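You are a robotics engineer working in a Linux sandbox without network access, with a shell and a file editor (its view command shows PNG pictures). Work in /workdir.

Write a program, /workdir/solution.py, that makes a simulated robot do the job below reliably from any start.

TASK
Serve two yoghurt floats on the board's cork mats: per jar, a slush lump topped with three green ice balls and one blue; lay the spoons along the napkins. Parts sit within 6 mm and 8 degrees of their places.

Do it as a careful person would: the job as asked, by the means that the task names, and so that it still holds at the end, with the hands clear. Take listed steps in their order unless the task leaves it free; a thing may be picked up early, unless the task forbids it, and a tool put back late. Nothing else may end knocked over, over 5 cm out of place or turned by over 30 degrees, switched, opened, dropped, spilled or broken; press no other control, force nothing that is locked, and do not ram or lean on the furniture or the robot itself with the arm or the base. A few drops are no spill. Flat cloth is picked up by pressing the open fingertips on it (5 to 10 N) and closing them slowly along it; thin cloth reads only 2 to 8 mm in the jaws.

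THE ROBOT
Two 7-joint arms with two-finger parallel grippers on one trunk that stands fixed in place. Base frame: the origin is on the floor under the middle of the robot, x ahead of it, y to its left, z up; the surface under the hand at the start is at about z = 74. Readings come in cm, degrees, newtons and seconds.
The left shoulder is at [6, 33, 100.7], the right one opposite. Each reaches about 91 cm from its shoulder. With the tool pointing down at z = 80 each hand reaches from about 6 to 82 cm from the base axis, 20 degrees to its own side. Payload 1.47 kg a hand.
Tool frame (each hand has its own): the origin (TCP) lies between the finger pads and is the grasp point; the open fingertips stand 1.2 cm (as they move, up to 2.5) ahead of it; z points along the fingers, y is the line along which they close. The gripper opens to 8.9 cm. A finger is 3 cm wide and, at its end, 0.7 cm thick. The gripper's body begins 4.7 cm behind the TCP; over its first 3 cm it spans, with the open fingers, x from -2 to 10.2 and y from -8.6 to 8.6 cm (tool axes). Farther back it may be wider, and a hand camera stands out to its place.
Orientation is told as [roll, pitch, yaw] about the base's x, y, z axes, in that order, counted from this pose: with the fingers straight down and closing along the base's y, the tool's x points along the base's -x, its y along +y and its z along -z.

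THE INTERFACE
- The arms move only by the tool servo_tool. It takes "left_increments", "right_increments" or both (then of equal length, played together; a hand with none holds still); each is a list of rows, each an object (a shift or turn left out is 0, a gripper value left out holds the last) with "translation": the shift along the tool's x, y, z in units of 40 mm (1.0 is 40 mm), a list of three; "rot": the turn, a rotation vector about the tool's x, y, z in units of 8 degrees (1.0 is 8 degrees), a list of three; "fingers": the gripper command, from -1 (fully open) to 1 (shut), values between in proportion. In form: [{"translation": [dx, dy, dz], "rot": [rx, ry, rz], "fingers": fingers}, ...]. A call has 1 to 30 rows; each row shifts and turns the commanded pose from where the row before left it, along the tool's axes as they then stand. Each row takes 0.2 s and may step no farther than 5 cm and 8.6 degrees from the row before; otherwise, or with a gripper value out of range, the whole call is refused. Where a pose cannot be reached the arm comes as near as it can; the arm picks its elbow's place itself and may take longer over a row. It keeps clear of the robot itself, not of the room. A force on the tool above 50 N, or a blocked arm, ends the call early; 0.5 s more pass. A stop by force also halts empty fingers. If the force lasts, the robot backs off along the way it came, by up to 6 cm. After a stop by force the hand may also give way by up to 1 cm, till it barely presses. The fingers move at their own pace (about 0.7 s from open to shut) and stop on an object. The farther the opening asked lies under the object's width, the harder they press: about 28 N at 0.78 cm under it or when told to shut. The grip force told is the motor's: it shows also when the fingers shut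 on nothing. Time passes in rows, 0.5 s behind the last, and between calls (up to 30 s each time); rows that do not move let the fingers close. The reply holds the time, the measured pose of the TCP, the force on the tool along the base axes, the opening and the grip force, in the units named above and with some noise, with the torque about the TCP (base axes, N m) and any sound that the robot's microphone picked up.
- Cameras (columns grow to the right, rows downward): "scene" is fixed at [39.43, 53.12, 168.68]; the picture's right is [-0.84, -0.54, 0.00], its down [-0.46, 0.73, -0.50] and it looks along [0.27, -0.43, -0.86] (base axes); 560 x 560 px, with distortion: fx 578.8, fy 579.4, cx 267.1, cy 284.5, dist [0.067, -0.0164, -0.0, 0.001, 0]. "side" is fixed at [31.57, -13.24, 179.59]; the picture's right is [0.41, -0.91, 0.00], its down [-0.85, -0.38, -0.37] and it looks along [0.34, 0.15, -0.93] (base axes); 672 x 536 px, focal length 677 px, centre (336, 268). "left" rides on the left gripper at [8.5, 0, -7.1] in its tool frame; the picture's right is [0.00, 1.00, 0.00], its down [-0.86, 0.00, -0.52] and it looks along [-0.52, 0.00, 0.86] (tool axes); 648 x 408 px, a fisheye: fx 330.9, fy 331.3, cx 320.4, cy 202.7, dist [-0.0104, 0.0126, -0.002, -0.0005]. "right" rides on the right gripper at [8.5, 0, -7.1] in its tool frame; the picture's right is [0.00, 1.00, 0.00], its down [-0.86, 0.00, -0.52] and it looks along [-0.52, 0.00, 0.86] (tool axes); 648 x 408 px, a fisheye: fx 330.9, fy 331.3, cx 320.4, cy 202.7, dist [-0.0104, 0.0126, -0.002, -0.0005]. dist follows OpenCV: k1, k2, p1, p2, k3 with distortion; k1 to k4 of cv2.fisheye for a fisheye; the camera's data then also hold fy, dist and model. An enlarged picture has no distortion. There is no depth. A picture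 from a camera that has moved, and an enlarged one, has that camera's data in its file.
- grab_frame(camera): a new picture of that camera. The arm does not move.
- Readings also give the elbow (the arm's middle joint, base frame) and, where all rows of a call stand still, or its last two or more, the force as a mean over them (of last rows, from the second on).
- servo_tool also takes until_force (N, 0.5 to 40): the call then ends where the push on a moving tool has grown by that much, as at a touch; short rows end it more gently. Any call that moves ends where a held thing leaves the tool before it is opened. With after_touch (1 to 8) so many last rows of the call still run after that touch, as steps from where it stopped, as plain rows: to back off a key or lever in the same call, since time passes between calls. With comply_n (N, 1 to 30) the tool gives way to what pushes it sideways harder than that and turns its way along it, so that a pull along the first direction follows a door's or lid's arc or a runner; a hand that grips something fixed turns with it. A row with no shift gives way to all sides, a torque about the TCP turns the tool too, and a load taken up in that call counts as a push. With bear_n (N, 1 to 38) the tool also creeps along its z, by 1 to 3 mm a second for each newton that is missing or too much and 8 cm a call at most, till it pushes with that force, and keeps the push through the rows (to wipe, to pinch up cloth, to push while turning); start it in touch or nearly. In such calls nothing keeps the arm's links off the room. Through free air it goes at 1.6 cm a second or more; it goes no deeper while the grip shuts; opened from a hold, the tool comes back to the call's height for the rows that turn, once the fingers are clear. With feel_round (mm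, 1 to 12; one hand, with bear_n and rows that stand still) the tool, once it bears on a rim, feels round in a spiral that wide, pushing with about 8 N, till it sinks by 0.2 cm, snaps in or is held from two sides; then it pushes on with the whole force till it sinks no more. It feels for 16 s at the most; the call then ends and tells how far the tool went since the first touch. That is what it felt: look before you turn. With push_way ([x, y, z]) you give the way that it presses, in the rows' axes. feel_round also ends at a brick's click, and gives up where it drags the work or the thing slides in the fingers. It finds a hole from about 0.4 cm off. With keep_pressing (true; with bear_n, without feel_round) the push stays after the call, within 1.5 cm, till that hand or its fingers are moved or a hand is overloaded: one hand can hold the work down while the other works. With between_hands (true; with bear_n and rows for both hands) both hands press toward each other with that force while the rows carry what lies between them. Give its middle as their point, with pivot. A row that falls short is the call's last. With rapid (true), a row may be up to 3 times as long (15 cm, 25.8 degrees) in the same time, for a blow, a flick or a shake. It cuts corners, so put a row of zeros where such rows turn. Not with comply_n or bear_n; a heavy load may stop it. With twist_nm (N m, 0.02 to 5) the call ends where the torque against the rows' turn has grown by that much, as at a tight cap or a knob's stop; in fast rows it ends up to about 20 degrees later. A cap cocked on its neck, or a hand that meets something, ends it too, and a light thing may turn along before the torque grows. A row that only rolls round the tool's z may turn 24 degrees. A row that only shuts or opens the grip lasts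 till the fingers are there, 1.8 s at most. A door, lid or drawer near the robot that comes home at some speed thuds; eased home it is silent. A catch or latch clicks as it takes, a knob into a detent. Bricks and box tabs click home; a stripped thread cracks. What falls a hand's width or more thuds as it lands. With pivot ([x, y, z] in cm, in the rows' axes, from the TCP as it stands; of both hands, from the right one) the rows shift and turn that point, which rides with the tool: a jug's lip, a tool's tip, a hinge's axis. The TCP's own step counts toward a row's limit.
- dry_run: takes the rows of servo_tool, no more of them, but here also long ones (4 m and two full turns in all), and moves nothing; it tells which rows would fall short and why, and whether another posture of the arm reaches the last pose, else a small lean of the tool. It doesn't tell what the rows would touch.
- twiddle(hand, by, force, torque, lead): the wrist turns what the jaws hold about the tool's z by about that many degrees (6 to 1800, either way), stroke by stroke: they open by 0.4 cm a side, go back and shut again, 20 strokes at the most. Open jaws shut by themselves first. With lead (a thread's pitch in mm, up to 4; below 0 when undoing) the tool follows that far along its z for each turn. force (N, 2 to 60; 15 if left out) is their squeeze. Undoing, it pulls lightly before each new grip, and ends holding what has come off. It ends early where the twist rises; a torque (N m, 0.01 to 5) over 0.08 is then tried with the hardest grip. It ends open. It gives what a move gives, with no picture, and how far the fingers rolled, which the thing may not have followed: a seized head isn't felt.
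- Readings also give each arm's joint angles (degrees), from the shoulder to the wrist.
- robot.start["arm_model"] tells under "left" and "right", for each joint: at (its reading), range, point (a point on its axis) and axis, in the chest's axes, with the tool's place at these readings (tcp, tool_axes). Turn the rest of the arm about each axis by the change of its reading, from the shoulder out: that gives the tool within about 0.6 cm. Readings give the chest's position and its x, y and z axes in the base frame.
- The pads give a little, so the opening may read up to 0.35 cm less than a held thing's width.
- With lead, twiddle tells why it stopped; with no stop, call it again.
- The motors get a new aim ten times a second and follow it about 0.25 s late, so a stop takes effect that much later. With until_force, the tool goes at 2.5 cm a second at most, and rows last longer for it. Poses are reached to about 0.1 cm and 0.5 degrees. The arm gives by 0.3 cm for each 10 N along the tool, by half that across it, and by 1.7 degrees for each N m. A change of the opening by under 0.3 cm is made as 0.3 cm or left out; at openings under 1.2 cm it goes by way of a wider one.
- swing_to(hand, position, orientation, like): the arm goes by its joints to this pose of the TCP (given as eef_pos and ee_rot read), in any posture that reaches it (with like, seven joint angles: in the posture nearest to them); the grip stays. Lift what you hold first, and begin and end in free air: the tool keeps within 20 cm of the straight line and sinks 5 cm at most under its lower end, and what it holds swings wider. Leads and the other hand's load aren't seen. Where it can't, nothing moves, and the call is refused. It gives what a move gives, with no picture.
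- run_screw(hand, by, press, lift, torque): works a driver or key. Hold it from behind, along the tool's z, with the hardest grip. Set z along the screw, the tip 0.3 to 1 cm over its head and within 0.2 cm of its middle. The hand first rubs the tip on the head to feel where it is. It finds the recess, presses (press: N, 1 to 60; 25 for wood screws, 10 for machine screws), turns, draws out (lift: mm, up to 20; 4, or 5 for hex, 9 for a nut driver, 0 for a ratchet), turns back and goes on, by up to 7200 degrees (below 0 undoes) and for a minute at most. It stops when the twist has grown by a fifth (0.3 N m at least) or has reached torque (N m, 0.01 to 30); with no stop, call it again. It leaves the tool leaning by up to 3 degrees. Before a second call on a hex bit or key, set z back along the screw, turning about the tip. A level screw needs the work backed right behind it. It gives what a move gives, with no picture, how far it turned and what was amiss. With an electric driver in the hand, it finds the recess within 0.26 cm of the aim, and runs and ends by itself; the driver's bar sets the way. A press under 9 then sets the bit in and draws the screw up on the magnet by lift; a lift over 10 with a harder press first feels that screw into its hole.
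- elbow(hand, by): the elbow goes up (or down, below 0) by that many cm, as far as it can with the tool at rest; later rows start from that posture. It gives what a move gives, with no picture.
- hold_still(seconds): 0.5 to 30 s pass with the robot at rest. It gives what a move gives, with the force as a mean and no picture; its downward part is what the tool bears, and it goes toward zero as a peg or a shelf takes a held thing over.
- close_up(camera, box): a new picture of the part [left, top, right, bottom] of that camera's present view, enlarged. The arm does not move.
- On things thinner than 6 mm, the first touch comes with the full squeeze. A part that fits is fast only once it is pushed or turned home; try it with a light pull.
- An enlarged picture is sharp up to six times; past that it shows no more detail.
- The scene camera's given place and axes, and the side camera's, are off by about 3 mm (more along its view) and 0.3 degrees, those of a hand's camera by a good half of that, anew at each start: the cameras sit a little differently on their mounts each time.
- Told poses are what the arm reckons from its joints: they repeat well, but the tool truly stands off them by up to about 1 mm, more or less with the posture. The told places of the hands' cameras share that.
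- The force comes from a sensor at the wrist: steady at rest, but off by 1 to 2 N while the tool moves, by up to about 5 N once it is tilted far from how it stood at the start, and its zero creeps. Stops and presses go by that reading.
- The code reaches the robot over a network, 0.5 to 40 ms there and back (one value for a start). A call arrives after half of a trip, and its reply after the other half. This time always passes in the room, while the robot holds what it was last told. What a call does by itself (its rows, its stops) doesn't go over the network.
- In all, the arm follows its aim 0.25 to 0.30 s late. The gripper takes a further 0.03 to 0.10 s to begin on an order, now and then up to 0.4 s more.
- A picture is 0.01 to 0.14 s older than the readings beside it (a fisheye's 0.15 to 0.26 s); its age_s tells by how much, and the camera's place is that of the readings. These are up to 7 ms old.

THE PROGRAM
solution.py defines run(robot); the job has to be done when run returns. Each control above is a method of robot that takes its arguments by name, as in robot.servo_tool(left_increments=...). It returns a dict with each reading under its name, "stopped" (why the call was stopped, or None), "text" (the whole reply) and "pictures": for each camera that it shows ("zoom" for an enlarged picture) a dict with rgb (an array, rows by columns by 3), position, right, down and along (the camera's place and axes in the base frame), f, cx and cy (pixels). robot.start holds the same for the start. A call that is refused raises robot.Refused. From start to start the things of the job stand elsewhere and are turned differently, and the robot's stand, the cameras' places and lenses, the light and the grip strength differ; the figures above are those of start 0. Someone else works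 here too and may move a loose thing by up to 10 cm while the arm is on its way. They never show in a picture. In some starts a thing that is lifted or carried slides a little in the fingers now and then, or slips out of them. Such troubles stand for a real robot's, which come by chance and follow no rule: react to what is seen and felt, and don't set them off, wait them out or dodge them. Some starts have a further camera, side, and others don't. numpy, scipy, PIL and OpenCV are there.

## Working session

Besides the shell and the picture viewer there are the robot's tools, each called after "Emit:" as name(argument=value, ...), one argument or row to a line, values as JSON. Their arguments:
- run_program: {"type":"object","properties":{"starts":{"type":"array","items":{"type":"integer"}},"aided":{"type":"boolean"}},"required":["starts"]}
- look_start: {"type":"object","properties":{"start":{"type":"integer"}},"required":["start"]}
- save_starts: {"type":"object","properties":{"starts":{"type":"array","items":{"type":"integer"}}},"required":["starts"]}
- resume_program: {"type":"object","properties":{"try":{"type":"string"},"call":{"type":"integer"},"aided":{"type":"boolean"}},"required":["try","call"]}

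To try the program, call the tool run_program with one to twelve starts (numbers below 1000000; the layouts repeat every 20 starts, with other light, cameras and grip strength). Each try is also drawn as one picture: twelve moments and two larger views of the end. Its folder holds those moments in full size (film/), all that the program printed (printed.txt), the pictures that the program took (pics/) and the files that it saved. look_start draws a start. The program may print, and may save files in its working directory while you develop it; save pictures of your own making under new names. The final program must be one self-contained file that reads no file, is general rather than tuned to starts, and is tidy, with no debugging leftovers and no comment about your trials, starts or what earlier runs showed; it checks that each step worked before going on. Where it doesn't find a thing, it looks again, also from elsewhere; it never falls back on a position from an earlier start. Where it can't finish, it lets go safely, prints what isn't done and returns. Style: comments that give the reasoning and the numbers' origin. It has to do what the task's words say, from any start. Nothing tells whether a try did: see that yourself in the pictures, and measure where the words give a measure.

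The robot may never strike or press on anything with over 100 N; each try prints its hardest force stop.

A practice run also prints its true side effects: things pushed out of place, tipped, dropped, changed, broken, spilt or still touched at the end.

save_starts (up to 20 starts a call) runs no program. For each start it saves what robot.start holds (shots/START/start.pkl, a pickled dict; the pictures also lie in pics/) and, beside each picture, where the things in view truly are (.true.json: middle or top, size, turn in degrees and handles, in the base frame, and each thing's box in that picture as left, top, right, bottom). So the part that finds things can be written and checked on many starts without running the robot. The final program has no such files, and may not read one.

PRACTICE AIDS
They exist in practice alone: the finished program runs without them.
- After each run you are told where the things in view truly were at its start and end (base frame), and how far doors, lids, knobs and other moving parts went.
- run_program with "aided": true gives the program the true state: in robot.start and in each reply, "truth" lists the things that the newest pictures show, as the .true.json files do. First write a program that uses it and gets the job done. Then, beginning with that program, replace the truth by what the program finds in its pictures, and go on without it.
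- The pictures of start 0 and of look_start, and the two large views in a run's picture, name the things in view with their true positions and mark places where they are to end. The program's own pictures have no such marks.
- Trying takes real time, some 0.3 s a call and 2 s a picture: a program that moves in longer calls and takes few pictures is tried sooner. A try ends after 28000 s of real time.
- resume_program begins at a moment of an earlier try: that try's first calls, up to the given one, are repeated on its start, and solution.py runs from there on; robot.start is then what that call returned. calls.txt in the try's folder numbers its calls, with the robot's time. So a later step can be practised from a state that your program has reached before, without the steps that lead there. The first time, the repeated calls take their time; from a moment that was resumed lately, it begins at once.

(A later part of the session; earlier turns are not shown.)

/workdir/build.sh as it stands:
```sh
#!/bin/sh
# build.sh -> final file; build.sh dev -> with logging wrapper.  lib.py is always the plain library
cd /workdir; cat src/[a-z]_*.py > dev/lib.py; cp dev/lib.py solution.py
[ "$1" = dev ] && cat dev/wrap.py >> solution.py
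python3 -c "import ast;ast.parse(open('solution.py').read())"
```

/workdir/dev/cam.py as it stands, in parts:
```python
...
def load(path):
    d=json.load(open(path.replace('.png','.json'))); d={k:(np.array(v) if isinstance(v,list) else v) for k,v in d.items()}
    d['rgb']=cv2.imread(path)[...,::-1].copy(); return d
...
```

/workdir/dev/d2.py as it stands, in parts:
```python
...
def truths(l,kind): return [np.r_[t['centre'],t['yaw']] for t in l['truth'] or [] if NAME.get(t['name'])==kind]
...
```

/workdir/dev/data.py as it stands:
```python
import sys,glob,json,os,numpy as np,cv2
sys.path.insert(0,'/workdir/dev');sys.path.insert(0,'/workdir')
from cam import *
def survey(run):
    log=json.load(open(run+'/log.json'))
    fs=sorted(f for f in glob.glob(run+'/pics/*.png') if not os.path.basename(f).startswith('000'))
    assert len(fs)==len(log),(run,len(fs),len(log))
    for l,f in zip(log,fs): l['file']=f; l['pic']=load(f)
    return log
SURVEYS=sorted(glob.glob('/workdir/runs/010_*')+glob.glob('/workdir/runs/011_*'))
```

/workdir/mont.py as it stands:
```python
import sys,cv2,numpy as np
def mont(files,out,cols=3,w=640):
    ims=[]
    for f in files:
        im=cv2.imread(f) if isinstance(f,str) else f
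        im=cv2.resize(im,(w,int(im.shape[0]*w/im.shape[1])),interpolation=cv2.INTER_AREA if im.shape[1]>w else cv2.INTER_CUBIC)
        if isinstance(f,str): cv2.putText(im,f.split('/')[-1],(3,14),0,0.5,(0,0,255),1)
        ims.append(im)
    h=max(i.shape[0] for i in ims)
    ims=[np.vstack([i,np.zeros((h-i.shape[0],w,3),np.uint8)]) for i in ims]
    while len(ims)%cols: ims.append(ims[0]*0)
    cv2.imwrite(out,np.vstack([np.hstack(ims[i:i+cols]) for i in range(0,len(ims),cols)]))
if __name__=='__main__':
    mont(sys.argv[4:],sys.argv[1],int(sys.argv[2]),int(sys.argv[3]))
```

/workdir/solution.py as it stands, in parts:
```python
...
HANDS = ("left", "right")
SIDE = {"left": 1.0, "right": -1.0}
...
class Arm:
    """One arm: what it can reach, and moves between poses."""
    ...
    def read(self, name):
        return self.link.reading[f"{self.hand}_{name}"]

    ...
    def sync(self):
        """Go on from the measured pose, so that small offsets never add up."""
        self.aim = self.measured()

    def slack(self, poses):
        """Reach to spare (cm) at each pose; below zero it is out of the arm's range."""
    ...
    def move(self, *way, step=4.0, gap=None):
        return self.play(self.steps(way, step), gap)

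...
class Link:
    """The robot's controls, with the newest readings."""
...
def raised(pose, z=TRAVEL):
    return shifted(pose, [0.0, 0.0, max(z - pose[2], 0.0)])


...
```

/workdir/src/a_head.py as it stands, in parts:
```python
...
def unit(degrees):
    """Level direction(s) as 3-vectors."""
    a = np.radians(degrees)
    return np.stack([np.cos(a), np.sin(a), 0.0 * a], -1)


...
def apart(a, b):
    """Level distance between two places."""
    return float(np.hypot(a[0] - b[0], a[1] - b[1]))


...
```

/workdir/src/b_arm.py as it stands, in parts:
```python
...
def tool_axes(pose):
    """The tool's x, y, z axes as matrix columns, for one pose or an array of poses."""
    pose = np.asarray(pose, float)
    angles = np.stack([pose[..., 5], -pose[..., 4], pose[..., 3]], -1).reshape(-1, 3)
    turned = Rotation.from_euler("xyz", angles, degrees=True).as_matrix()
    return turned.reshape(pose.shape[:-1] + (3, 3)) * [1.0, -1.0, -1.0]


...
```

```bash
cd /workdir && grep -n -B6 -A3 TROUBLE runs/016_start0/notes.txt | cut -c1-220; echo ======; grep -n -B5 -A2 TROUBLE runs/016_start4/notes.txt | cut -c1-220; head -5 runs/016_start0/calls.txt | cut -c1-400
```

```text
136-[70 t783] release [41.01 -2.74 76.62 90.2  -0.2  -0.  ] 1.08 28.7 [-0.2 -0.8  0.7]
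137-[70 t786] plan spoon 1 left [41.    0.04 74.5   0.2 ] (-0.2, 270.0, 48.0, 0.0) 270.0 48.0 -6.56
138-[72 t807] took [41.07  0.17 74.5  -0.08] [-0.81  0.    2.9 ] 1.12 28.9
139-[73 t815] board [ 0.06 -0.04  0.01 -0.03] 1.0 0.23
140-[73 t825] down True [ 0.01 -0.01  0.03 -0.23 -0.1   0.2 ]
141-[73 t825] release [71.3   0.35 78.79  5.1  47.9   0.2 ] 1.08 27.9 [-2.4  1.8  2.9]
142:TROUBLE the left arm did not arrive: None
143-[73 t831] clear 8.88 8.88 
144-[81 t860] survey [72.73  3.52 75.72 95.33] [2, 2, 6, 2, 2]
145-[81 t860] plan spoon 1 right [72.86  0.66 76.2  94.41] (-0.2, 270.0, 48.0, 0.0) 270.0 48.0 -6.49
--
151-[85 t905] check spoon 1 [ 0.22  0.05 -0.02 -0.07] 0.07
152-[85 t905] plan spoon 2 right [ 76.9  -18.62  76.1  262.76] (-2.8, 90.0, 8.0, 0.0) 90.0 8.0 -16.06
153-[87 t922] took [ 76.88 -18.61  76.1  262.58] [ 2.81 -0.    2.9 ] 1.12 28.2
154-[87 t939] down True [ 0.05 -0.01 -0.01  0.3   0.2  -0.1 ]
155-[87 t939] release [41.05 -3.2  76.97 90.3   8.2  -0.1 ] 1.08 27.5 [-0.3 -1.   0.6]
156-[87 t942] plan spoon 2 left [41.04 -0.   74.5   0.3 ] (-0.2, 270.0, 48.0, 0.0) 270.0 48.0 -6.55
157:TROUBLE the left arm did not arrive: None
158-[87 t952] clear 8.88 8.88 
159-[95 t979] survey [72.72  3.52 75.71 95.3 ] [2, 2, 6, 2, 2]
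160:TROUBLE no spoon can be reached
161-[95 t979] clear 8.88 8.88 
162-[103 t1013] survey [72.72  3.52 75.71 95.3 ] [2, 2, 6, 2, 2]
163-[103 t1013] plan spoon 2 left [41.03  0.18 74.95 -0.07] (-5.4, 270.0, -24.0, 0.0) 270.0 -24.0 -20.98
164:TROUBLE the left arm did not arrive: None
165-[103 t1027] clear 8.88 8.88 
166-[111 t1054] survey [72.7   3.51 75.71 95.32] [2, 2, 6, 2, 2]
167:TROUBLE no spoon can be reached
168-[111 t1054] clear 8.88 8.88 
169-[119 t1088] survey [72.7   3.5  75.71 95.31] [2, 2, 6, 2, 2]
170:TROUBLE no spoon can be reached
171-[119 t1088] clear 8.88 8.88 
======
91-[50 t524] aim [1.14 1.09 5.79] [1.18 1.08] []
92-[50 t524] release [68.66  0.16 87.27 30.    8.   -0.4 ] 2.28 0.0 [-0.1 -0.1  0.3]
93-[51 t530] rim [-0.01 -0.  ] 0.95 1.0
94-[51 t530] stock [-0.04 -0.17] [1.08 1.09] off 0.18 0.21
95-[51 t549] no stroke False -0.6 [-0.4  0.1  0. ]
96:TROUBLE the right arm did not arrive: None
97-[51 t550] clear 8.88 0.0 
98-[59 t580] survey [62.78 -0.47 75.7  -2.84] [2, 2, 6, 2, 2]
--
103-[62 t617] aim [-1.21 -1.09  5.42] [-1.2  -1.06] [3.21]
104-[62 t617] release [66.91 -1.63 87.22 29.8   8.   -0.2 ] 2.33 0.2 [-0.2 -0.1 -0.1]
105-[63 t622] rim [ 0.04 -0.02] 0.97 1.0
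106-[63 t622] stock [-0.01 -0.16] [1.12 1.08] [-1.2  -1.06] off 0.16 0.18 0.13
107-[63 t643] stroke [12.55  0.  ] [0.8 0.6] -0.11 0.6 0.5 [-0.1  0.1  0.7]
108:TROUBLE the right arm did not arrive: None
109-[63 t644] clear 8.88 0.0 
110-[71 t673] survey [62.78 -0.49 75.7  -2.84] [2, 2, 6, 2, 2]
--
114-[74 t701] rim [0.01 0.01] 0.97 1.0
115-[74 t712] aim [-1.29  1.32  5.69] [-1.26  1.34] [2.42, 2.39]
116-[74 t712] release [66.83  0.73 87.32 30.3   8.    0.2 ] 2.28 0.0 [-0.1  0.1  0.2]
117-[75 t719] rim [0.03 0.02] 0.93 1.0
118-[75 t719] stock [-0.04 -0.18] [ 1.58 -1.32] [-0.8  -1.93] [-1.53  0.49] off 0.19 2.5 0.91 0.87
119:TROUBLE the right arm did not arrive: None
120-[75 t723] clear 8.88 0.0 
121-[83 t753] survey [62.79 -0.49 75.7  -2.83] [2, 2, 6, 2, 2]
1 0.8 s servo_tool
2 1.5 s servo_tool
3 7.5 s servo_tool
4 8.5 s hold_still
5 8.5 s grab_frame
```

```bash
cd /workdir && awk '$2>520 && $2<556' runs/016_start4/calls.txt | tr '\n' ';'; echo; awk '$2>820 && $2<835' runs/016_start0/calls.txt | tr '\n' ';'; echo;  awk '$2>938 && $2<956' runs/016_start0/calls.txt | tr '\n' ';'; echo; cat dev/x2.py | head -40; cat runs/016_start4/printed.txt; python3 - <<E
import pickle
s=pickle.load(open('/workdir/shots/0/start.pkl','rb'))
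import json
m=s['arm_model']
for h in m: 
    print(h)
    for k,v in m[h].items(): print(' ',k,v)
print(s.keys())
E
```

```text
356 520.1 s hold_still;357 520.9 s servo_tool;358 521.9 s hold_still;359 522.7 s servo_tool;360 523.7 s hold_still;361 525.1 s servo_tool;362 526.5 s servo_tool;363 528.5 s servo_tool;364 529.5 s hold_still;365 529.5 s grab_frame;366 530.9 s servo_tool;367 533.1 s servo_tool;368 535.0 s servo_tool;369 537.6 s servo_tool;370 538.6 s hold_still;371 539.4 s servo_tool;372 540.4 s hold_still;373 541.2 s servo_tool;374 542.2 s hold_still;375 543.0 s servo_tool;376 544.0 s hold_still;377 548.6 s servo_tool;378 549.6 s servo_tool;379 550.4 s servo_tool;380 551.8 s servo_tool;381 552.7 s servo_tool;382 554.3 s servo_tool;
559 820.5 s hold_still;560 821.2 s servo_tool;561 822.2 s hold_still;562 825.1 s servo_tool;563 826.4 s servo_tool;564 827.8 s servo_tool;565 829.9 s servo_tool;566 831.4 s servo_tool;567 832.5 s servo_tool;568 833.7 s servo_tool;569 834.7 s servo_tool;
639 938.9 s servo_tool;640 940.2 s servo_tool;641 941.6 s servo_tool;642 943.8 s servo_tool;643 947.4 s servo_tool;644 951.7 s servo_tool;645 953.2 s servo_tool;646 954.0 s servo_tool;

def run(robot):
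  try:
    job=DevJob(robot);job.clear_hands();job.survey();room=job.room
    JAWS['green'].asked=3.6;JAWS['lump'].asked=6.2
    for n,thing in enumerate(room.loose('green')[:5]+room.loose('lump')):
        plan=plan_move(room,job.arms,[thing],Goal(thing.place))
        try: job.take(plan)
        except Trouble as e: pass
        a=plan.arm;out=[]
        def ask(v,frm=0.35):
            a.grip(v+frm);st=a.play([a.aim]*3,v);fs=[]
            for _ in range(4): a.link.reading=robot.hold_still(seconds=0.5);fs.append((a.gap,a.read('grip_force')))
            g,f=np.mean(fs,0);out.append(f"{v}{'F' if frm>.5 else ''}:{g:.2f}/{f:.1f}{'!' if st else ''}")
        if thing.kind=='lump':
            for v in (4.95,4.85,4.75,4.65,4.85): ask(v)
            ask(4.7,1.9);ask(4.85)
        elif n<2:
            for v in (2.45,2.4,2.35,2.3,2.25,2.2,2.3,2.15,2.3,2.1,2.3,2.05,2.3,2.2): ask(v)
        else:
            ask(2.3);ask(2.25)
            for v in (2.25,2.2,2.15,2.1): ask(v,4-v);ask(2.25)
        print(a.hand,thing.kind,thing.place[:2].round(),*out)
        job.load=None;a.grip(JAWS[thing.kind].wide);job.clear_hands()
  except Exception: traceback.print_exc(file=__import__('sys').stdout)
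  json.dump(LOG, open('log.json', 'w'))
Looking again: the right arm did not arrive: None.
Looking again: the right arm did not arrive: None.
Looking again: the right arm did not arrive: None.
Both floats are served.
left
  at [61.39, -26.0, -23.13, 120.44, -9.98, 83.8, -138.48]
  range [[-175.0, 175.0], [-116.0, 118.0], [-175.0, 175.0], [-3.0, 181.0], [-175.0, 175.0], [-95.0, 178.0], [-175.0, 175.0]]
  point [[6.0, 33.0, 0.0], [6.0, 33.0, 0.0], [-0.15, 44.28, 26.33], [3.74, 41.46, 28.45], [30.76, 19.37, 32.35], [30.76, 19.37, 32.35], [36.45, 14.33, 22.65]]
  axis [[0.0, 0.0, -1.0], [0.8779, 0.4788, 0.0], [0.2099, -0.3849, -0.8988], [0.6383, 0.7503, -0.1722], [-0.7449, 0.6584, 0.1078], [0.6623, 0.7492, 0.0001], [-0.0002, 0.0001, 1.0]]
  slides [False, False, False, False, False, False, False]
  tcp [36.46, 14.33, 7.67]
  tool_axes [[-1.0, -0.0008, -0.0002], [-0.0008, 1.0, -0.0001], [0.0002, -0.0001, -1.0]]
right
  at [81.16, -29.76, -45.89, 114.59, -20.91, 87.25, -139.65]
  range [[-175.0, 175.0], [-116.0, 118.0], [-175.0, 175.0], [-3.0, 181.0], [-175.0, 175.0], [-95.0, 178.0], [-175.0, 175.0]]
  point [[6.0, -33.0, 0.0], [6.0, -33.0, 0.0], [3.76, -47.37, 25.44], [7.98, -44.81, 27.25], [36.1, -24.55, 32.87], [36.1, -24.55, 32.87], [41.9, -19.63, 23.18]]
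  axis [[0.0, 0.0, 1.0], [-0.9881, 0.1537, 0.0], [-0.0763, -0.4905, 0.8681], [-0.592, 0.7229, 0.3564], [0.7613, 0.6467, -0.0471], [-0.6474, 0.7621, -0.0001], [0.0007, 0.0005, -1.0]]
  slides [False, False, False, False, False, False, False]
  tcp [41.91, -19.62, 8.2]
  tool_axes [[-1.0, 0.0001, -0.0007], [0.0001, 1.0, 0.0005], [0.0007, 0.0005, -1.0]]
dict_keys(['stopped', 'text', 'time_s', 'left_eef_pos', 'left_ee_rot', 'left_contact_force', 'left_torque', 'left_finger_gap', 'left_grip_force', 'left_joint angles', 'left_elbow', 'right_eef_pos', 'right_ee_rot', 'right_contact_force', 'right_torque', 'right_finger_gap', 'right_grip_force', 'right_joint angles', 'right_elbow', 'chest position', 'chest axes', 'pictures', 'arm_model'])
```

```bash
cd /workdir && ./build.sh && cat >> solution.py <<'E'

np.set_printoptions(precision=2, suppress=True, linewidth=200)
def run(robot):
    print(robot.start['text'])
    print(robot.start.keys())
    s=robot.start
    print(s['right_eef_pos'],s['right_ee_rot'],s['right_joint angles'])
    r=robot.dry_run(right_increments=[{"translation":[0,0,-0.3]}]*4)
    print(r['text'])
    r=robot.servo_tool(right_increments=[{"translation":[0,0,-0.3]}]*4)
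    print(r['text'])
E
```

```text
(no output)
```

Emit:
resume_program(
  try="016_start4",
  call=378,
)

```text
start 4: the program ran to its end; ended at 551 s after 2 calls; force stops 0; side effects: none; picture: runs/017_start4/film.png
truly, at the start (base frame, cm): serving board middle [62.7, -0.4, 74.9], turned -3.0 degrees; glass jar middle [83.6, 37.1, 78.6], turned -130.0 degrees; slush lump middle [66.5, 35.9, 75.7], turned -98.0 degrees; float spoon middle [75.3, -20.5, 76.1], turned -87.0 degrees; green ice ball middle [54.3, -11.9, 75.2], turned 166.0 degrees; green ice ball middle [78.0, -11.7, 75.2], turned 133.0 degrees; green ice ball middle [55.8, -41.9, 75.2], turned 132.0 degrees; blue ice ball middle [47.7, -31.1, 75.2], turned 34.0 degrees; glass jar middle [78.9, 17.9, 78.6], turned -110.0 degrees; slush lump middle [65.4, 28.0, 75.7], turned -98.0 degrees; float spoon middle [75.6, -25.7, 76.1], turned -87.0 degrees; green ice ball middle [43.6, -22.3, 75.2], turned -130.0 degrees; green ice ball middle [40.4, -11.9, 75.2], turned -21.0 degrees; green ice ball middle [83.5, -33.4, 75.2], turned -52.0 degrees; blue ice ball middle [49.3, -25.2, 75.2], turned 14.0 degrees; ice ball mould middle [60.5, -24.0, 74.4], turned -90.0 degrees
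truly, at the end (base frame, cm): serving board middle [62.7, -0.4, 74.9], turned -3.0 degrees; glass jar middle [67.7, -0.8, 79.8], turned -161.0 degrees; slush lump middle [51.6, 0.2, 79.9], turned -162.0 degrees; float spoon middle [75.3, -20.5, 76.1], turned -87.0 degrees; green ice ball middle [53.1, 1.4, 82.4], turned 175.0 degrees; green ice ball middle [78.0, -11.7, 75.2], turned 133.0 degrees; green ice ball middle [68.8, 0.3, 82.4], turned 177.0 degrees; blue ice ball middle [47.7, -31.1, 75.2], turned 34.0 degrees; glass jar middle [51.7, 0.1, 79.8], turned -126.0 degrees; slush lump middle [67.6, -1.0, 79.9], turned -142.0 degrees; float spoon middle [75.6, -25.7, 76.1], turned -87.0 degrees; green ice ball middle [50.3, -1.2, 82.4], turned -104.0 degrees; green ice ball middle [50.5, 1.4, 82.4], turned -5.0 degrees; green ice ball middle [83.5, -33.4, 75.2], turned -52.0 degrees; blue ice ball middle [53.1, -1.0, 82.4], turned 29.0 degrees; spoon rest middle [73.0, -23.3, 75.1], turned -87.0 degrees
.1, 0.3, 179.8]
left_contact_force: [-0.4, 0.2, 0.5]
left_torque: [-0.03, -0.07, -0.01]
left_finger_gap: 8.88
left_grip_force: 0.1
left_joint angles: [-20.4, -35.8, -7.7, 143.0, -4.7, 72.3, -25.4]
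left_elbow: [-6.3, 29.19, 127.49]
right_eef_pos: [67.42, -1.73, 86.01]
right_ee_rot: [-0.2, 1.8, -153.4]
right_contact_force: [-0.5, 0.2, 0.3]
right_torque: [-0.02, -0.08, -0.01]
right_finger_gap: 0.0
right_grip_force: 21.8
right_joint angles: [175.2, -78.5, -92.3, 56.4, -79.7, 92.7, 25.2]
right_elbow: [35.1, -30.21, 106.4]
right hand out of reach, approached as far as the arm can: row 2 (row 2: joint 1 at its end (1 is at the shoulder); short by 0.8 cm and 0.0 degrees)
right joints allow a turn about the tool's z of: [150.0, -200.0]
chest position: [0.01, -0.01, 100.7]
chest axes: [[1.0, 0.0, 0.0], [0.0, 1.0, 0.0], [0.0, 0.0, 1.0]]
dict_keys(['stopped', 'text', 'time_s', 'left_eef_pos', 'left_ee_rot', 'left_contact_force', 'left_torque', 'left_finger_gap', 'left_grip_force', 'left_joint angles', 'left_elbow', 'right_eef_pos', 'right_ee_rot', 'right_contact_force', 'right_torque', 'right_finger_gap', 'right_grip_force', 'right_joint angles', 'right_elbow', 'right hand out of reach, approached as far as the arm can', "right joints allow a turn about the tool's z of", 'chest position', 'chest axes', 'pictures', 'arm_model'])
[67.42, -1.73, 86.01] [-0.2, 1.8, -153.4] [175.2, -78.5, -92.3, 56.4, -79.7, 92.7, 25.2]
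right hand would fall short: row 2, 4 (row 2: joint 1 at its end (1 is at the shoulder); short by 1.2 cm and 0.0 degrees; another posture of the arm reaches the last pose)
time_s: 550.6
left_eef_pos: [32.07, 47.94, 100.02]
left_ee_rot: [-0.1, 0.3, 179.8]
left_contact_force: [-0.5, 0.2, 0.4]
left_torque: [-0.03, -0.08, -0.01]
left_finger_gap: 8.88
left_grip_force: 0.0
left_joint angles: [-20.4, -35.8, -7.7, 143.0, -4.7, 72.3, -25.4]
left_elbow: [-6.3, 29.19, 127.49]
right_eef_pos: [67.48, -1.9, 87.2]
right_ee_rot: [-0.2, 1.8, -153.4]
right_contact_force: [-0.2, 0.1, 0.1]
right_torque: [-0.02, -0.03, 0.0]
right_finger_gap: 0.0
right_grip_force: 21.3
right_joint angles: [175.4, -77.5, -91.9, 55.8, -79.1, 93.7, 24.8]
right_elbow: [35.0, -30.09, 106.9]
right hand out of reach, approached as far as the arm can: row 2 (row 2: joint 1 at its end (1 is at the shoulder); short by 1.2 cm and 0.0 degrees)
right joints allow a turn about the tool's z of: [150.0, -200.0]
chest position: [0.01, -0.01, 100.7]
chest axes: [[1.0, 0.0, 0.0], [0.0, 1.0, 0.0], [0.0, 0.0, 1.0]]
```

```bash
cd /workdir && ./build.sh && python3 - <<'E' >> solution.py
import json
log=json.load(open('runs/016_start4/log.json'))
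P=[(l['hand'],[round(v,1) for v in l['pose']]) for l in log[:52]]
print("POSES=",P)
E
cat >> solution.py <<'E'
np.set_printoptions(precision=0, suppress=True, linewidth=200)
def run(robot):
    link=Link(robot);arms={h:Arm(link,h) for h in HANDS}
    f=open('notes.txt','w')
    for h,a in arms.items():
        r=robot.elbow(hand=h,by=20);link.reading=r;a.sync()
        print(h,'elbow',np.array(a.read('joint angles')),[k for k in r['text'].splitlines() if not k.startswith(('left_','right_','chest'))],file=f)
    last=None
    for h,p in POSES:
        a=arms[h];p=np.array(p)
        if h!=last:
            o=arms[HANDS[1-HANDS.index(h)]]
            o.move(np.array([32.0, SIDE[o.hand] * 48.0, 100.0, 0.0, 0.0, 0.0]))
            print('  park',o.hand,np.array(o.read('joint angles')),file=f)
        last=h
        a.move(raised(p,92))
        print(h,p,np.array(a.read('joint angles')),np.array(a.read('elbow')),[v for k,v in link.reading.items() if 'out of reach' in k],file=f)
        a.sync()
E
```

```text
(no output)
```

Emit:
run_program(
  starts=[4],
  aided=true,
)

```text
start 4: the program ran to its end; ended at 141 s after 63 calls; force stops 0; side effects: none; picture: runs/018_start4/film.png
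truly, at the start (base frame, cm): serving board middle [62.7, -0.4, 74.9], turned -3.0 degrees; glass jar middle [83.6, 37.1, 78.6], turned -130.0 degrees; slush lump middle [66.5, 35.9, 75.7], turned -98.0 degrees; float spoon middle [75.3, -20.5, 76.1], turned -87.0 degrees; green ice ball middle [54.3, -11.9, 75.2], turned 166.0 degrees; green ice ball middle [78.0, -11.7, 75.2], turned 133.0 degrees; green ice ball middle [55.8, -41.9, 75.2], turned 132.0 degrees; blue ice ball middle [47.7, -31.1, 75.2], turned 34.0 degrees; glass jar middle [78.9, 17.9, 78.6], turned -110.0 degrees; slush lump middle [65.4, 28.0, 75.7], turned -98.0 degrees; float spoon middle [75.6, -25.7, 76.1], turned -87.0 degrees; green ice ball middle [43.6, -22.3, 75.2], turned -130.0 degrees; green ice ball middle [40.4, -11.9, 75.2], turned -21.0 degrees; green ice ball middle [83.5, -33.4, 75.2], turned -52.0 degrees; blue ice ball middle [49.3, -25.2, 75.2], turned 14.0 degrees; ice ball mould middle [60.5, -24.0, 74.4], turned -90.0 degrees
truly, at the end (base frame, cm): serving board middle [62.7, -0.4, 74.9], turned -3.0 degrees; glass jar middle [83.6, 37.1, 78.6], turned -130.0 degrees; slush lump middle [66.5, 35.9, 75.7], turned -98.0 degrees; float spoon middle [75.3, -20.5, 76.1], turned -87.0 degrees; green ice ball middle [54.3, -11.9, 75.2], turned 166.0 degrees; green ice ball middle [78.0, -11.7, 75.2], turned 133.0 degrees; green ice ball middle [55.8, -41.9, 75.2], turned 132.0 degrees; blue ice ball middle [47.7, -31.1, 75.2], turned 34.0 degrees; glass jar middle [78.9, 17.9, 78.6], turned -110.0 degrees; slush lump middle [65.4, 28.0, 75.7], turned -98.0 degrees; float spoon middle [75.6, -25.7, 76.1], turned -87.0 degrees; green ice ball middle [43.6, -22.3,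 75.2], turned -130.0 degrees; green ice ball middle [40.4, -11.9, 75.2], turned -21.0 degrees; green ice ball middle [83.5, -33.4, 75.2], turned -52.0 degrees; blue ice ball middle [49.3, -25.2, 75.2], turned 14.0 degrees; slush dish middle [65.9, 31.9, 74.4], turned -98.0 degrees
```

```bash
cd /workdir && cat runs/018_start4/notes.txt | cut -c1-200
```

```text
left elbow [   6.    4.   22.   99.   -2.   77. -152.] ['time_s: 0.9', 'left hand out of reach, approached as far as the arm can: row 1']
right elbow [ 133.  -11. -124.  106.  -10.   68. -168.] ['time_s: 2.4', 'right hand out of reach, approached as far as the arm can: row 1']
  park right [ 101.   46. -143.  141.   26.   80.  -56.]
left [ 38.  38. 102.   0.  18.  -0.] [-30. -48.  15. 152.  20.  59. -25.] [ -9.  23. 124.] []
  park left [-38. -35.   7. 143.   4.  73. -34.]
right [ 38. -38. 102.  -0.  18.   0.] [ 115.   62. -143.  149.   46.   75.  -48.] [ -1. -10. 118.] []
  park right [ 101.   46. -143.  141.   26.   80.  -56.]
left [ 64.  38. 101.  -0.  26.   0.] [-29.   5.  24. 114.   0.  36.  -6.] [ 13.  35. 130.] []
  park left [-39. -36.   7. 143.   5.  72. -35.]
right [ 64. -38. 101.   0.  26.  -0.] [ 69.  24. -83. 112.  40.  44. -32.] [ 15. -23. 127.] []
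  park right [ 102.   46. -144.  142.   26.   79.  -56.]
left [ 66.  13. 101. -10.  26.  -0.] [-21.  16.  45. 104. -24.  40.  25.] [ 18.  34. 128.] []
  park left [-42. -36.  10. 143.   6.  73. -36.]
right [ 66. -13. 101.  10.  26.   0.] [ 85.  45. -85. 101.  56.  55. -24.] [ 13. -13. 121.] []
right [ 39. -13. 102.  10.  18.   0.] [ 142.   61. -127.  139.   49.   71.  -18.] [-10. -15. 118.] []
  park right [ 118.   39. -154.  142.   16.   75.  -46.]
left [ 39.  13. 102. -10.  18.  -0.] [-22. -46.  46. 140.  34.  60.  -4.] [-10.  22. 124.] []
left [ 73.  20.  88. -15.  16.   0.] [-24.  44.  50.  82. -40.  55.  17.] [ 29.  39. 119.] []
left [ 78.  18.  87. -15.  16.   0.] [-12.  55.  46.  60. -41.  63.  13.] [ 32.  35. 114.] []
left [ 51.   0.  83. -30.  16.  -0.] [-25.  23.  66. 116. -34.  43.  30.] [ 20.  34. 127.] []
left [ 46.   3.  90. -30.  16.  -0.] [-52.  13.  90. 130. -25.  37.  25.] [ 14.  35. 129.] []
left [78. 37. 88. -0. 16. -0.] [-32.  50.  46.  70. -39.  59.  14.] [ 29.  43. 117.] []
left [83. 37. 87. -0. 24. -0.] [-26.  56.  43.  61. -42.  52.  14.] [ 31.  42. 114.] []
left [ 67.  -0.  83. -30.  24.  -0.] [-11.  44.  53.  88. -48.  44.  26.] [ 29.  33. 120.] []
left [ 62.   2.  90. -30.  16.  -0.] [-17.  38.  57.  95. -41.  51.  22.] [ 27.  35. 122.] []
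left [67. 36. 90. 30.  0.  0.] [-35.  36.  44.  85. -26.  69.  42.] [ 25.  42. 122.] []
left [66. 36. 82. 30.  0.  0.] [-35.  36.  44.  85. -26.  69.  42.] [ 25.  42. 122.] []
left [ 46.   3.  90. -30.  16.  -1.] [-44.  -4.  81. 131.   5.  33.   3.] [  9.  28. 130.] []
left [ 46.   3.  90. -30.  16.   0.] [-47.  -3.  84. 131.   1.  34.   6.] [  9.  29. 130.] []
left [ 47.   4.  90. -36.  16.  -0.] [-43.  -3.  79. 131.   6.  34.  -4.] [  9.  29. 130.] []
left [65. 28. 90.  0.  8.  0.] [-35.  27.  47. 100. -26.  55.  22.] [ 22.  39. 125.] []
left [65. 28. 82. -0.  8.  0.] [-35.  27.  47. 100. -26.  54.  22.] [ 22.  39. 125.] []
left [ 62.   2.  90. -30.  16.   0.] [-13.  36.  52.  95. -37.  50.  21.] [ 26.  33. 123.] []
left [ 62.   2.  90. -30.  16.   0.] [-13.  36.  52.  95. -37.  50.  20.] [ 26.  33. 123.] []
left [ 68.   5.  90. -89.  16.   0.] [-17.  56.  63.  71. -36.  69. -50.] [ 32.  36. 115.] []
left [ 54. -12.  90. -45.  -0.   0.] [ 17.  51.  48.  63. -36.  81.  14.] [ 29.  22. 116.] []
left [ 54. -12.  80. -45.   0.  -0.] [ 16.  50.  48.  64. -36.  80.  14.] [ 29.  22. 117.] []
left [ 46.   3.  90. -30.  16.  -0.] [-56.   4.  93. 131. -10.  34.  14.] [ 11.  32. 130.] []
left [ 46.   3.  90. -30.  16.  -0.] [-59.   4.  96. 131. -12.  34.  16.] [ 11.  32. 130.] []
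left [46. -1. 90.  9. 16. -0.] [-64. -23. 104. 120.  15.  45.  43.] [  5.  19. 127.] []
  park left [-34. -35.   3. 142.   2.  72. -32.]
right [ 44. -23.  90.  15.   0.  -0.] [ 126.   28. -116.  136.   29.   61.  -22.] [  3. -21. 128.] []
right [ 44. -22.  80.  15.   0.   0.] [ 127.   29. -117.  137.   30.   60.  -23.] [  2. -21. 128.] []
right [46. -3. 90. 30. 16. -0.] [125.  26. -92. 129.  37.  41. -19.] [  3. -20. 127.] []
right [46. -3. 90. 30. 16. -0.] [125.  26. -92. 129.  37.  41. -20.] [  3. -20. 127.] []
right [46. -4. 90. 36. 16. -0.] [125.  22. -92. 129.  36.  40. -25.] [  4. -21. 128.] []
right [ 40. -12.  90.  30.   0.  -0.] [ 137.   30. -111.  134.   32.   61.  -24.] [ -0. -21. 127.] []
right [ 40. -12.  80.  30.  -0.  -0.] [ 136.   29. -111.  134.   31.   62.  -24.] [  0. -21. 127.] []
right [47. -4. 90. 45. 16. -0.] [123.  16. -91. 129.  31.  38. -33.] [  6. -24. 129.] []
right [47. -4. 90. 45. 16.  0.] [123.  16. -92. 130.  31.  39. -33.] [  6. -24. 129.] []
right [ 55.  -5.  90. 126.  16.  -0.] [  61.   31.  -47.   93.   39.   75. -123.] [ 18. -19. 124.] []
right [46. -4. 90. 36. 16.  0.] [128.  17. -94. 131.  29.  37. -21.] [  5. -23. 129.] []
right [47. -4. 90. 36. 16.  0.] [126.  17. -92. 130.  29.  38. -20.] [  5. -23. 129.] []
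right [ 49. -25.  90.  15.   0.   0.] [ 109.   14. -102.  128.   16.   56.  -18.] [  9. -26. 129.] []
right [ 49. -25.  80.  15.  -0.   0.] [ 108.   13. -100.  127.   16.   56.  -17.] [  9. -26. 129.] []
right [46. -3. 90. 30. 16.  0.] [128.  21. -93. 130.  32.  38. -16.] [  4. -22. 128.] []
right [46. -3. 90. 30. 16. -0.] [126.  21. -92. 129.  32.  39. -15.] [  4. -21. 128.] []
right [ 56. -42.  90. -15.  -0.  -0.] [ 53.  24. -70. 112.  26.  62. -14.] [ 18. -25. 127.] []
right [ 56. -42.  80. -15.   0.  -0.] [ 53.  24. -70. 112.  26.  62. -14.] [ 18. -25. 127.] []
right [62. -4. 90. 30. 16. -0.] [ 68.  32. -49.  98.  34.  47. -24.] [ 17. -17. 124.] []
right [62. -4. 90. 30. 16.  0.] [ 68.  32. -49.  98.  34.  48. -24.] [ 17. -17. 124.] []
  park right [ 36. -58. -46. 140. -38.  88.   8.]
left [ 38.  38. 102.   0.  18.   0.] [-24. -46.  11. 151.  15.  57. -22.] [-10.  25. 125.] []
```

```bash
cd /workdir && ./build.sh && python3 - <<'E' >> solution.py
import json
P=[]
for r,a,b in (('016_start4',0,52),('016_start0',60,100),('016_start2',8,90),('016_start1',8,80)):
    log=json.load(open('runs/'+r+'/log.json'))
    P+=[(l['hand'],[round(v,1) for v in l['pose']]) for l in log[a:b]]
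print("POSES=",P)
E
cat >> solution.py <<'E'
np.set_printoptions(precision=0, suppress=True, linewidth=200)
def run(robot):
    link=Link(robot);arms={h:Arm(link,h) for h in HANDS}
    f=open('notes.txt','w')
    for h,a in arms.items():
        r=robot.swing_to(hand=h,position=[32,SIDE[h]*48,100],orientation=[0,0,180],like=[-30,-35,0,143,0,72,-30]);link.reading=r;a.aim=None;a.sync()
        print(h,'swing',a.aim,np.array(a.read('joint angles')),[k for k in r['text'].splitlines() if not k.startswith(('left_','right_','chest'))],file=f)
    last=None;lp=None
    for h,p in POSES:
        a=arms[h];p=raised(np.array(p),94)
        if h==last and np.abs(p-lp).max()<3: continue
        if h!=last:
            o=arms[HANDS[1-HANDS.index(h)]]
            o.move(np.array([32.0, SIDE[o.hand] * 48.0, 100.0, 0.0, 0.0, 0.0]))
            print('  park',o.hand,np.array(o.read('joint angles')),file=f)
        last=h;lp=p
        a.move(p)
        print(h,p,np.array(a.read('joint angles')),round(float(a.slack(p)),1),[v for k,v in link.reading.items() if 'out of reach' in k],file=f)
        a.sync()
E
```

```text
(no output)
```

Emit:
run_program(
  starts=[4],
  aided=true,
)

```text
start 4: the program ran to its end; ended at 569 s after 215 calls; force stops 0; side effects: none; picture: runs/019_start4/film.png
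truly, at the start (base frame, cm): serving board middle [62.7, -0.4, 74.9], turned -3.0 degrees; glass jar middle [83.6, 37.1, 78.6], turned -130.0 degrees; slush lump middle [66.5, 35.9, 75.7], turned -98.0 degrees; float spoon middle [75.3, -20.5, 76.1], turned -87.0 degrees; green ice ball middle [54.3, -11.9, 75.2], turned 166.0 degrees; green ice ball middle [78.0, -11.7, 75.2], turned 133.0 degrees; green ice ball middle [55.8, -41.9, 75.2], turned 132.0 degrees; blue ice ball middle [47.7, -31.1, 75.2], turned 34.0 degrees; glass jar middle [78.9, 17.9, 78.6], turned -110.0 degrees; slush lump middle [65.4, 28.0, 75.7], turned -98.0 degrees; float spoon middle [75.6, -25.7, 76.1], turned -87.0 degrees; green ice ball middle [43.6, -22.3, 75.2], turned -130.0 degrees; green ice ball middle [40.4, -11.9, 75.2], turned -21.0 degrees; green ice ball middle [83.5, -33.4, 75.2], turned -52.0 degrees; blue ice ball middle [49.3, -25.2, 75.2], turned 14.0 degrees; ice ball mould middle [60.5, -24.0, 74.4], turned -90.0 degrees
truly, at the end (base frame, cm): serving board middle [62.7, -0.4, 74.9], turned -3.0 degrees; glass jar middle [83.6, 37.1, 78.6], turned -130.0 degrees; slush lump middle [66.5, 35.9, 75.7], turned -98.0 degrees; float spoon middle [75.3, -20.5, 76.1], turned -87.0 degrees; green ice ball middle [54.3, -11.9, 75.2], turned 166.0 degrees; green ice ball middle [78.0, -11.7, 75.2], turned 133.0 degrees; green ice ball middle [55.8, -41.9, 75.2], turned 132.0 degrees; blue ice ball middle [47.7, -31.1, 75.2], turned 34.0 degrees; glass jar middle [78.9, 17.9, 78.6], turned -110.0 degrees; slush lump middle [65.4, 28.0, 75.7], turned -98.0 degrees; float spoon middle [75.6, -25.7, 76.1], turned -87.0 degrees; green ice ball middle [43.6, -22.3,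 75.2], turned -130.0 degrees; green ice ball middle [40.4, -11.9, 75.2], turned -21.0 degrees; green ice ball middle [83.5, -33.4, 75.2], turned -52.0 degrees; blue ice ball middle [49.3, -25.2, 75.2], turned 14.0 degrees; ice ball mould middle [60.5, -24.0, 74.4], turned -90.0 degrees
```

```bash
cd /workdir && head -2 runs/019_start4/notes.txt | cut -c1-250; grep park runs/019_start4/notes.txt | awk 'NR%3==0' | cut -c1-100; grep row runs/019_start4/notes.txt | cut -c1-250; tail -12 runs/019_start4/notes.txt
```

```text
left swing [ 32.  48. 100.   0.  -0.   0.] [-30. -35.  -0. 143.  -0.  72. -30.] ['time_s: 3.2']
right swing [ 32. -48. 100.   0.  -0.  -0.] [-29. -35.  -0. 143.  -0.  72. -30.] ['time_s: 6.8']
  park right [-29. -35.  -0. 142.  -0.  73. -30.]
  park left [-30. -35.  -0. 143.   0.  72. -30.]
  park right [-21. -35.  -8. 143.  -4.  72. -26.]
  park left [ 120.   39. -156.  142.   15.   75.  -45.]
  park right [-21. -36.  -7. 143.  -4.  72. -26.]
  park left [ 120.   39. -156.  142.   15.   75.  -46.]
  park right [-38. -35.   6. 143.   4.  72. -34.]
  park left [ 121.   39. -157.  143.   15.   74.  -45.]
  park right [-26. -35.  -3. 143.  -2.  72. -28.]
  park left [ 70. -92. -46. 135. -56. 121.  34.]
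  park right [-32. -35.   1. 143.   1.  72. -31.]
  park left [ 67. -89. -47. 135. -56. 118.  32.]
  park right [-22. -35.  -7. 143.  -4.  73. -26.]
  park left [ 51. -73. -49. 138. -48. 101.  20.]
left [70. -0. 94. 21. 16. -0.] [175. -73. -90.  59. -89.  91.  62.] 1.5 ['row 7 (row 7: joint 1 at its end (1 is at the shoulder); short by 0.6 cm and 6.0 degrees)']
left [ 41. -19.  94. -60.   0.   0.] [176. -66. -92.  78. -72.  88.  44.] 5.9 ['row 8 (row 8: joint 1 at its end (1 is at the shoulder); short by 3.3 cm and 6.0 degrees)']
left [70. -0. 94. 21. 16.  0.] [175. -74. -89.  58. -90.  91.  56.] 1.3 ['row 11 (row 11: joint 1 at its end (1 is at the shoulder); short by 0.4 cm and 3.0 degrees)']
right [ 58.  -5.  94. 109.  16.  -0.] [ 23.  24.  -0.  92.  18.  64. -94.] 10.4 []
right [55. -5. 94. 79. 16. -0.] [ 29.  13.  -3. 109.  18.  50. -64.] 16.8 []
right [ 60.  -4.  94. 124.  16.   0.] [  23.   31.   -0.   80.   16.   73. -106.] 7.0 []
right [ 78. -35.  94.   0.   8.   0.] [ 11.  51. -27.  52.  23.  73. -11.] 1.4 []
right [51. -2. 94. 30. 16. -0.] [ 55.   6. -20. 120.   0.  39.   5.] 21.0 []
right [50.  1. 94.  4. 16.  0.] [ 60.   9. -21. 115.  -9.  43.  42.] 19.1 []
right [ 77. -21.  94.  -1.  24.   0.] [ 28.  36. -22.  82.  12.  41.   5.] 7.6 []
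right [52.  9. 94.  5. 24. -0.] [ 72.  20. -28. 106. -11.  39.  48.] 15.3 []
right [49.  9. 94.  5. 16.  0.] [ 68.  19. -24. 103.  -3.  47.  42.] 14.1 []
right [ 77. -16.  94.  -1.  24.  -0.] [ 33.  40. -24.  77.  12.  43.  10.] 6.3 []
right [53. -7. 94.  5. 24. -0.] [ 62.   2. -30. 127. -20.  30.  41.] 17.8 []
right [51. -7. 94.  6. 16. -0.] [ 61.   1. -29. 125. -10.  40.  34.] 19.0 []
```

```bash
cd /workdir && grep left runs/019_start4/notes.txt | cut -c1-90 | sed -n 1,75p
```

```text
left swing [ 32.  48. 100.   0.  -0.   0.] [-30. -35.  -0. 143.  -0.  72. -30.] ['time_s: 
left [ 38.  38. 102.   0.  18.  -0.] [-21. -46.   8. 152.  12.  57. -20.] 6.3 []
  park left [-28. -35.  -1. 143.  -1.  72. -30.]
left [ 64.  38. 101.  -0.  26.   0.] [-17.   4.  12. 115.   3.  35.  -7.] 18.8 []
  park left [-28. -35.  -2. 143.  -1.  72. -30.]
left [ 66.  13. 101. -10.  26.  -0.] [ -8.  14.  30. 105. -18.  39.  21.] 15.0 []
  park left [-30. -35.  -0. 143.   0.  72. -30.]
left [ 39.  13. 102. -10.  18.   0.] [-13. -41.  40. 141.  25.  56.   2.] 11.1 []
left [ 73.  20.  94. -15.  16.   0.] [-17.  38.  40.  81. -29.  54.  11.] 7.7 []
left [ 78.  18.  94. -15.  16.   0.] [ -7.  51.  36.  58. -30.  63.   9.] 2.4 []
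left [ 51.   0.  94. -30.  16.   0.] [-14.  14.  53. 116. -20.  41.  20.] 19.5 []
left [ 46.   3.  94. -30.  16.   0.] [-21.  -4.  58. 129.   2.  37.   5.] 17.2 []
left [78. 37. 94. -0. 16. -0.] [-23.  44.  31.  69. -24.  57.   8.] 4.6 []
left [83. 37. 94. -0. 24.  0.] [-20.  51.  29.  60. -26.  51.   8.] 2.7 []
left [ 67.  -0.  94. -30.  24.  -0.] [ -2.  36.  40.  89. -33.  41.  18.] 9.8 []
left [ 62.   2.  94. -30.  16.  -0.] [ -9.  30.  45.  95. -28.  49.  15.] 11.9 []
left [67. 36. 94. 30.  0.  0.] [-24.  31.  28.  83. -15.  70.  36.] 8.0 []
left [ 46.   3.  94. -30.  16.  -1.] [-14.  -3.  51. 129.   2.  37.   6.] 16.9 []
left [ 47.   4.  94. -36.  16.  -0.] [-14.  -4.  49. 130.   5.  37.  -4.] 17.0 []
left [65. 28. 94.  0.  8.  0.] [-24.  22.  34.  99. -16.  55.  16.] 12.9 []
left [ 62.   2.  94. -30.  16.   0.] [ -5.  29.  41.  94. -26.  49.  14.] 11.9 []
left [ 68.   5.  94. -89.  16.   0.] [-12.  49.  53.  70. -24.  68. -55.] 4.5 []
left [ 54. -12.  94. -45.  -0.   0.] [ 22.  48.  39.  60. -28.  81.  11.] 2.9 []
left [ 46.   3.  94. -30.  16.   0.] [-13.  -3.  50. 129.   1.  37.   7.] 17.2 []
left [46. -1. 94.  9. 16.  0.] [ -5.   8.  52. 118. -26.  50.  71.] 18.8 []
  park left [-20. -35.  -8. 142.  -5.  73. -25.]
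left [ 38.  38. 102.   0.  18.   0.] [-13. -46.   2. 152.   5.  56. -14.] 6.2 []
left [ 66.  10.  94. -15.  16.   0.] [  3.  25.  22.  95. -16.  46.  16.] 11.7 []
left [ 40.  -5.  94. -45.   0.   0.] [ 14.  11.  36. 110.  -8.  61.   8.] 16.8 []
left [ 66.  10.  94. -15.  16.  -0.] [  2.  26.  23.  94. -16.  48.  16.] 11.4 []
left [ 71.  15.  94. -80.  16.   0.] [-13.  44.  38.  70. -11.  66. -61.] 4.4 []
left [ 70.  14.  94. -65.  16.   0.] [-12.  37.  35.  80. -10.  58. -46.] 7.3 []
  park left [-47. -37.  14. 143.   8.  73. -38.]
left [ 41.   2.  94. -90.  48.  -0.] [  12.   -8.   16.  140.   70.   46. -113.] 9.0 []
left [71.  0. 94.  6. 48. -0.] [ 82.  62. -69.  92.  51.  23.  13.] 11.9 []
left [38. 38. 94.  0. 18. -0.] [ 136.   49. -148.  161.   40.   50.  -40.] 0.6 []
  park left [ 120.   39. -156.  142.   15.   75.  -45.]
left [ 64.  38. 101.  -0.  26.   0.] [ 119.   -8. -123.  114.   -8.   36.   -0.] 18.7 []
  park left [ 119.   40. -156.  143.   16.   74.  -46.]
left [ 66.  13. 101. -10.  26.  -0.] [ 76.  25. -65. 103.  28.  42.  -8.] 14.8 []
  park left [ 120.   39. -157.  143.   15.   74.  -46.]
left [ 39.  13. 102. -10.  18.   0.] [ 143.   60. -127.  139.   48.   70.  -16.] 11.0 []
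  park left [ 120.   39. -156.  142.   15.   75.  -46.]
left [ 38.  38. 102.   0.  18.   0.] [ 131.   53. -152.  150.   34.   65.  -38.] 6.4 []
  park left [ 120.   39. -156.  142.   15.   75.  -45.]
left [ 64.  38. 101.  -0.  26.  -0.] [ 121.   -7. -125.  115.   -6.   36.   -2.] 18.7 []
  park left [ 118.   40. -155.  142.   16.   75.  -46.]
left [ 66.  13. 101. -10.  26.   0.] [ 77.  26. -66. 103.  29.  42.  -9.] 14.9 []
  park left [ 121.   39. -157.  143.   15.   74.  -45.]
left [ 39.  13. 102. -10.  18.   0.] [ 144.   58. -128.  139.   47.   70.  -16.] 11.0 []
left [ 38.  38. 102.   0.  18.  -0.] [ 131.   53. -152.  150.   35.   66.  -38.] 6.3 []
  park left [ 119.   39. -155.  142.   15.   75.  -45.]
left [ 64.  38. 101.   0.  26.   0.] [ 121.   -8. -124.  114.   -7.   36.   -0.] 18.7 []
  park left [ 118.   40. -155.  143.   17.   75.  -46.]
left [ 66.  13. 101. -10.  26.   0.] [ 79.  26. -68. 104.  31.  41. -10.] 15.0 []
left [ 55.  24.  94. -15.  16.   0.] [ 110.   12. -102.  129.   20.   39.  -20.] 17.0 []
left [ 61.  23.  94. -15.  16.   0.] [ 72.  18. -66. 116.  27.  43. -23.] 19.8 []
left [ 76.   2.  94. -30.  16.   0.] [ 38.  60. -40.  41.  39.  71. -19.] 0.2 []
left [ 71.   5.  94. -30.  16.   0.] [ 52.  45. -46.  74.  39.  59. -26.] 6.0 []
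left [68. 24. 94. -0. 16.  0.] [ 56.  34. -59.  98.  36.  51. -14.] 13.1 []
left [74. 24. 94.  0.  0.  0.] [ 24.  58. -46.  42.  37.  89.  -4.] 0.3 []
left [ 60.   2.  94. -30.   0.  -0.] [ 61.  41. -47.  76.  30.  76. -16.] 6.2 []
left [ 55.   5.  94. -30.  16.  -0.] [ 87.  17. -60. 115.  23.  42. -16.] 19.3 []
left [ 39.  25.  94. -75.  16.   0.] [ 65. -49. -54. 149. -30.  57. -40.] 6.9 []
left [ 71.   5.  94. -30.  16.  -0.] [ 171.  -47. -130.   73.  -39.   60.   12.] 5.7 []
left [ 70.   5.  94. -24.  16.  -0.] [ 171.  -48. -128.   73.  -42.   61.   20.] 5.8 []
left [38. 32. 94. -0.  0. -0.] [ 57. -45. -48. 147. -34.  70.  31.] 8.0 []
left [ 55.   5.  94. -30.  16.   0.] [ 87.  19. -61. 114.  25.  44. -17.] 19.1 []
left [54.  0. 94. 15. 16. -0.] [ 97.  36. -70. 104.  27.  53.  34.] 14.9 []
left [ 39.  11.  94. -30.   0.  -0.] [ 150.   23. -121.  133.   23.   61.  -15.] 15.0 []
left [ 71.   5.  94. -30.  16.   0.] [ 172.  -48. -130.   72.  -38.   60.   11.] 5.6 []
left [70. -0. 94. 21. 16. -0.] [175. -73. -90.  59. -89.  91.  62.] 1.5 ['row 7 (row 7: jo
left [ 41. -19.  94. -60.   0.   0.] [176. -66. -92.  78. -72.  88.  44.] 5.9 ['row 8 (row
left [ 71.   5.  94. -30.  16.   0.] [161. -70. -93.  71. -76.  79.  23.] 5.8 []
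left [ 46.  -9.  94. -75.  -0.  -0.] [173. -66. -87.  87. -66.  95.   7.] 10.6 []
```

```bash
cd /workdir && cat > dev/drops.py <<'E'
"""true release points of balls and what came of them"""
from d2 import *
import re
for run in sys.argv[1:]:
    log=json.load(open(run+'/log.json'));N=open(run+'/notes.txt').read().splitlines()
    for n in N:
        m=re.match(r'\[(\d+) t\d+\] release \[(.*?)\] ([\d.]+)',n)
        if not m: continue
        i=int(m[1]);l=log[i-1]
        if not l['load'] or l['load'][0] not in S.BALLS or i>=len(log): continue
        rel=np.array(m[2].split(),float);p=np.array(l['pose'])
        balls=lambda l:[t for k in S.BALLS for t in truths(l,k)]
        if not balls(l): continue
        held=max(balls(l),key=lambda t:t[2]);mid=(held[:3]-p[:3])@S.tool_axes(p)
        at=rel[:3]+S.tool_axes(rel)@mid
        jars=truths(l,'jar')
        if not jars: continue
        jar=min(jars,key=lambda j:S.apart(j,at))
        nb=[t for t in balls(l) if S.apart(t,jar)<2.6 and t[2]<84.5]
        af=[t for t in balls(log[i]) if S.apart(t,jar)<2.6]
        land=min(af,key=lambda t:S.apart(t,at)) if af else at*np.nan
        mv=[min([S.apart(t,a) for a in af] or [9]) for t in nb]
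        lump=[t for t in truths(l,'lump') if S.apart(t,jar)<2]
        d=land[:2]-at[:2];loc=np.array([d@S.unit(rel[3])[:2],d@S.unit(rel[3]+90)[:2]])
        print(run[-11:],i,f"tilt{rel[4]:.0f} h{at[2]-82.4:.1f} r{S.apart(at,jar):.2f} nb",np.array(sorted(S.apart(t,at) for t in nb)),'rnb',np.array([S.apart(t,jar) for t in nb]),'land',loc,'moved',np.array(mv), f"lumpr {S.apart(lump[0],at):.2f}" if lump else '')
E
cd dev && python3 drops.py ../runs/01[3-6]_start* 2>&1 | cut -c1-170
```

```text
Traceback (most recent call last):
  File "/workdir/dev/drops.py", line 5, in <module>
    log=json.load(open(run+'/log.json'));N=open(run+'/notes.txt').read().splitlines()
                                           ~~~~^^^^^^^^^^^^^^^^^^
FileNotFoundError: [Errno 2] No such file or directory: '../runs/013_start3/notes.txt'
```

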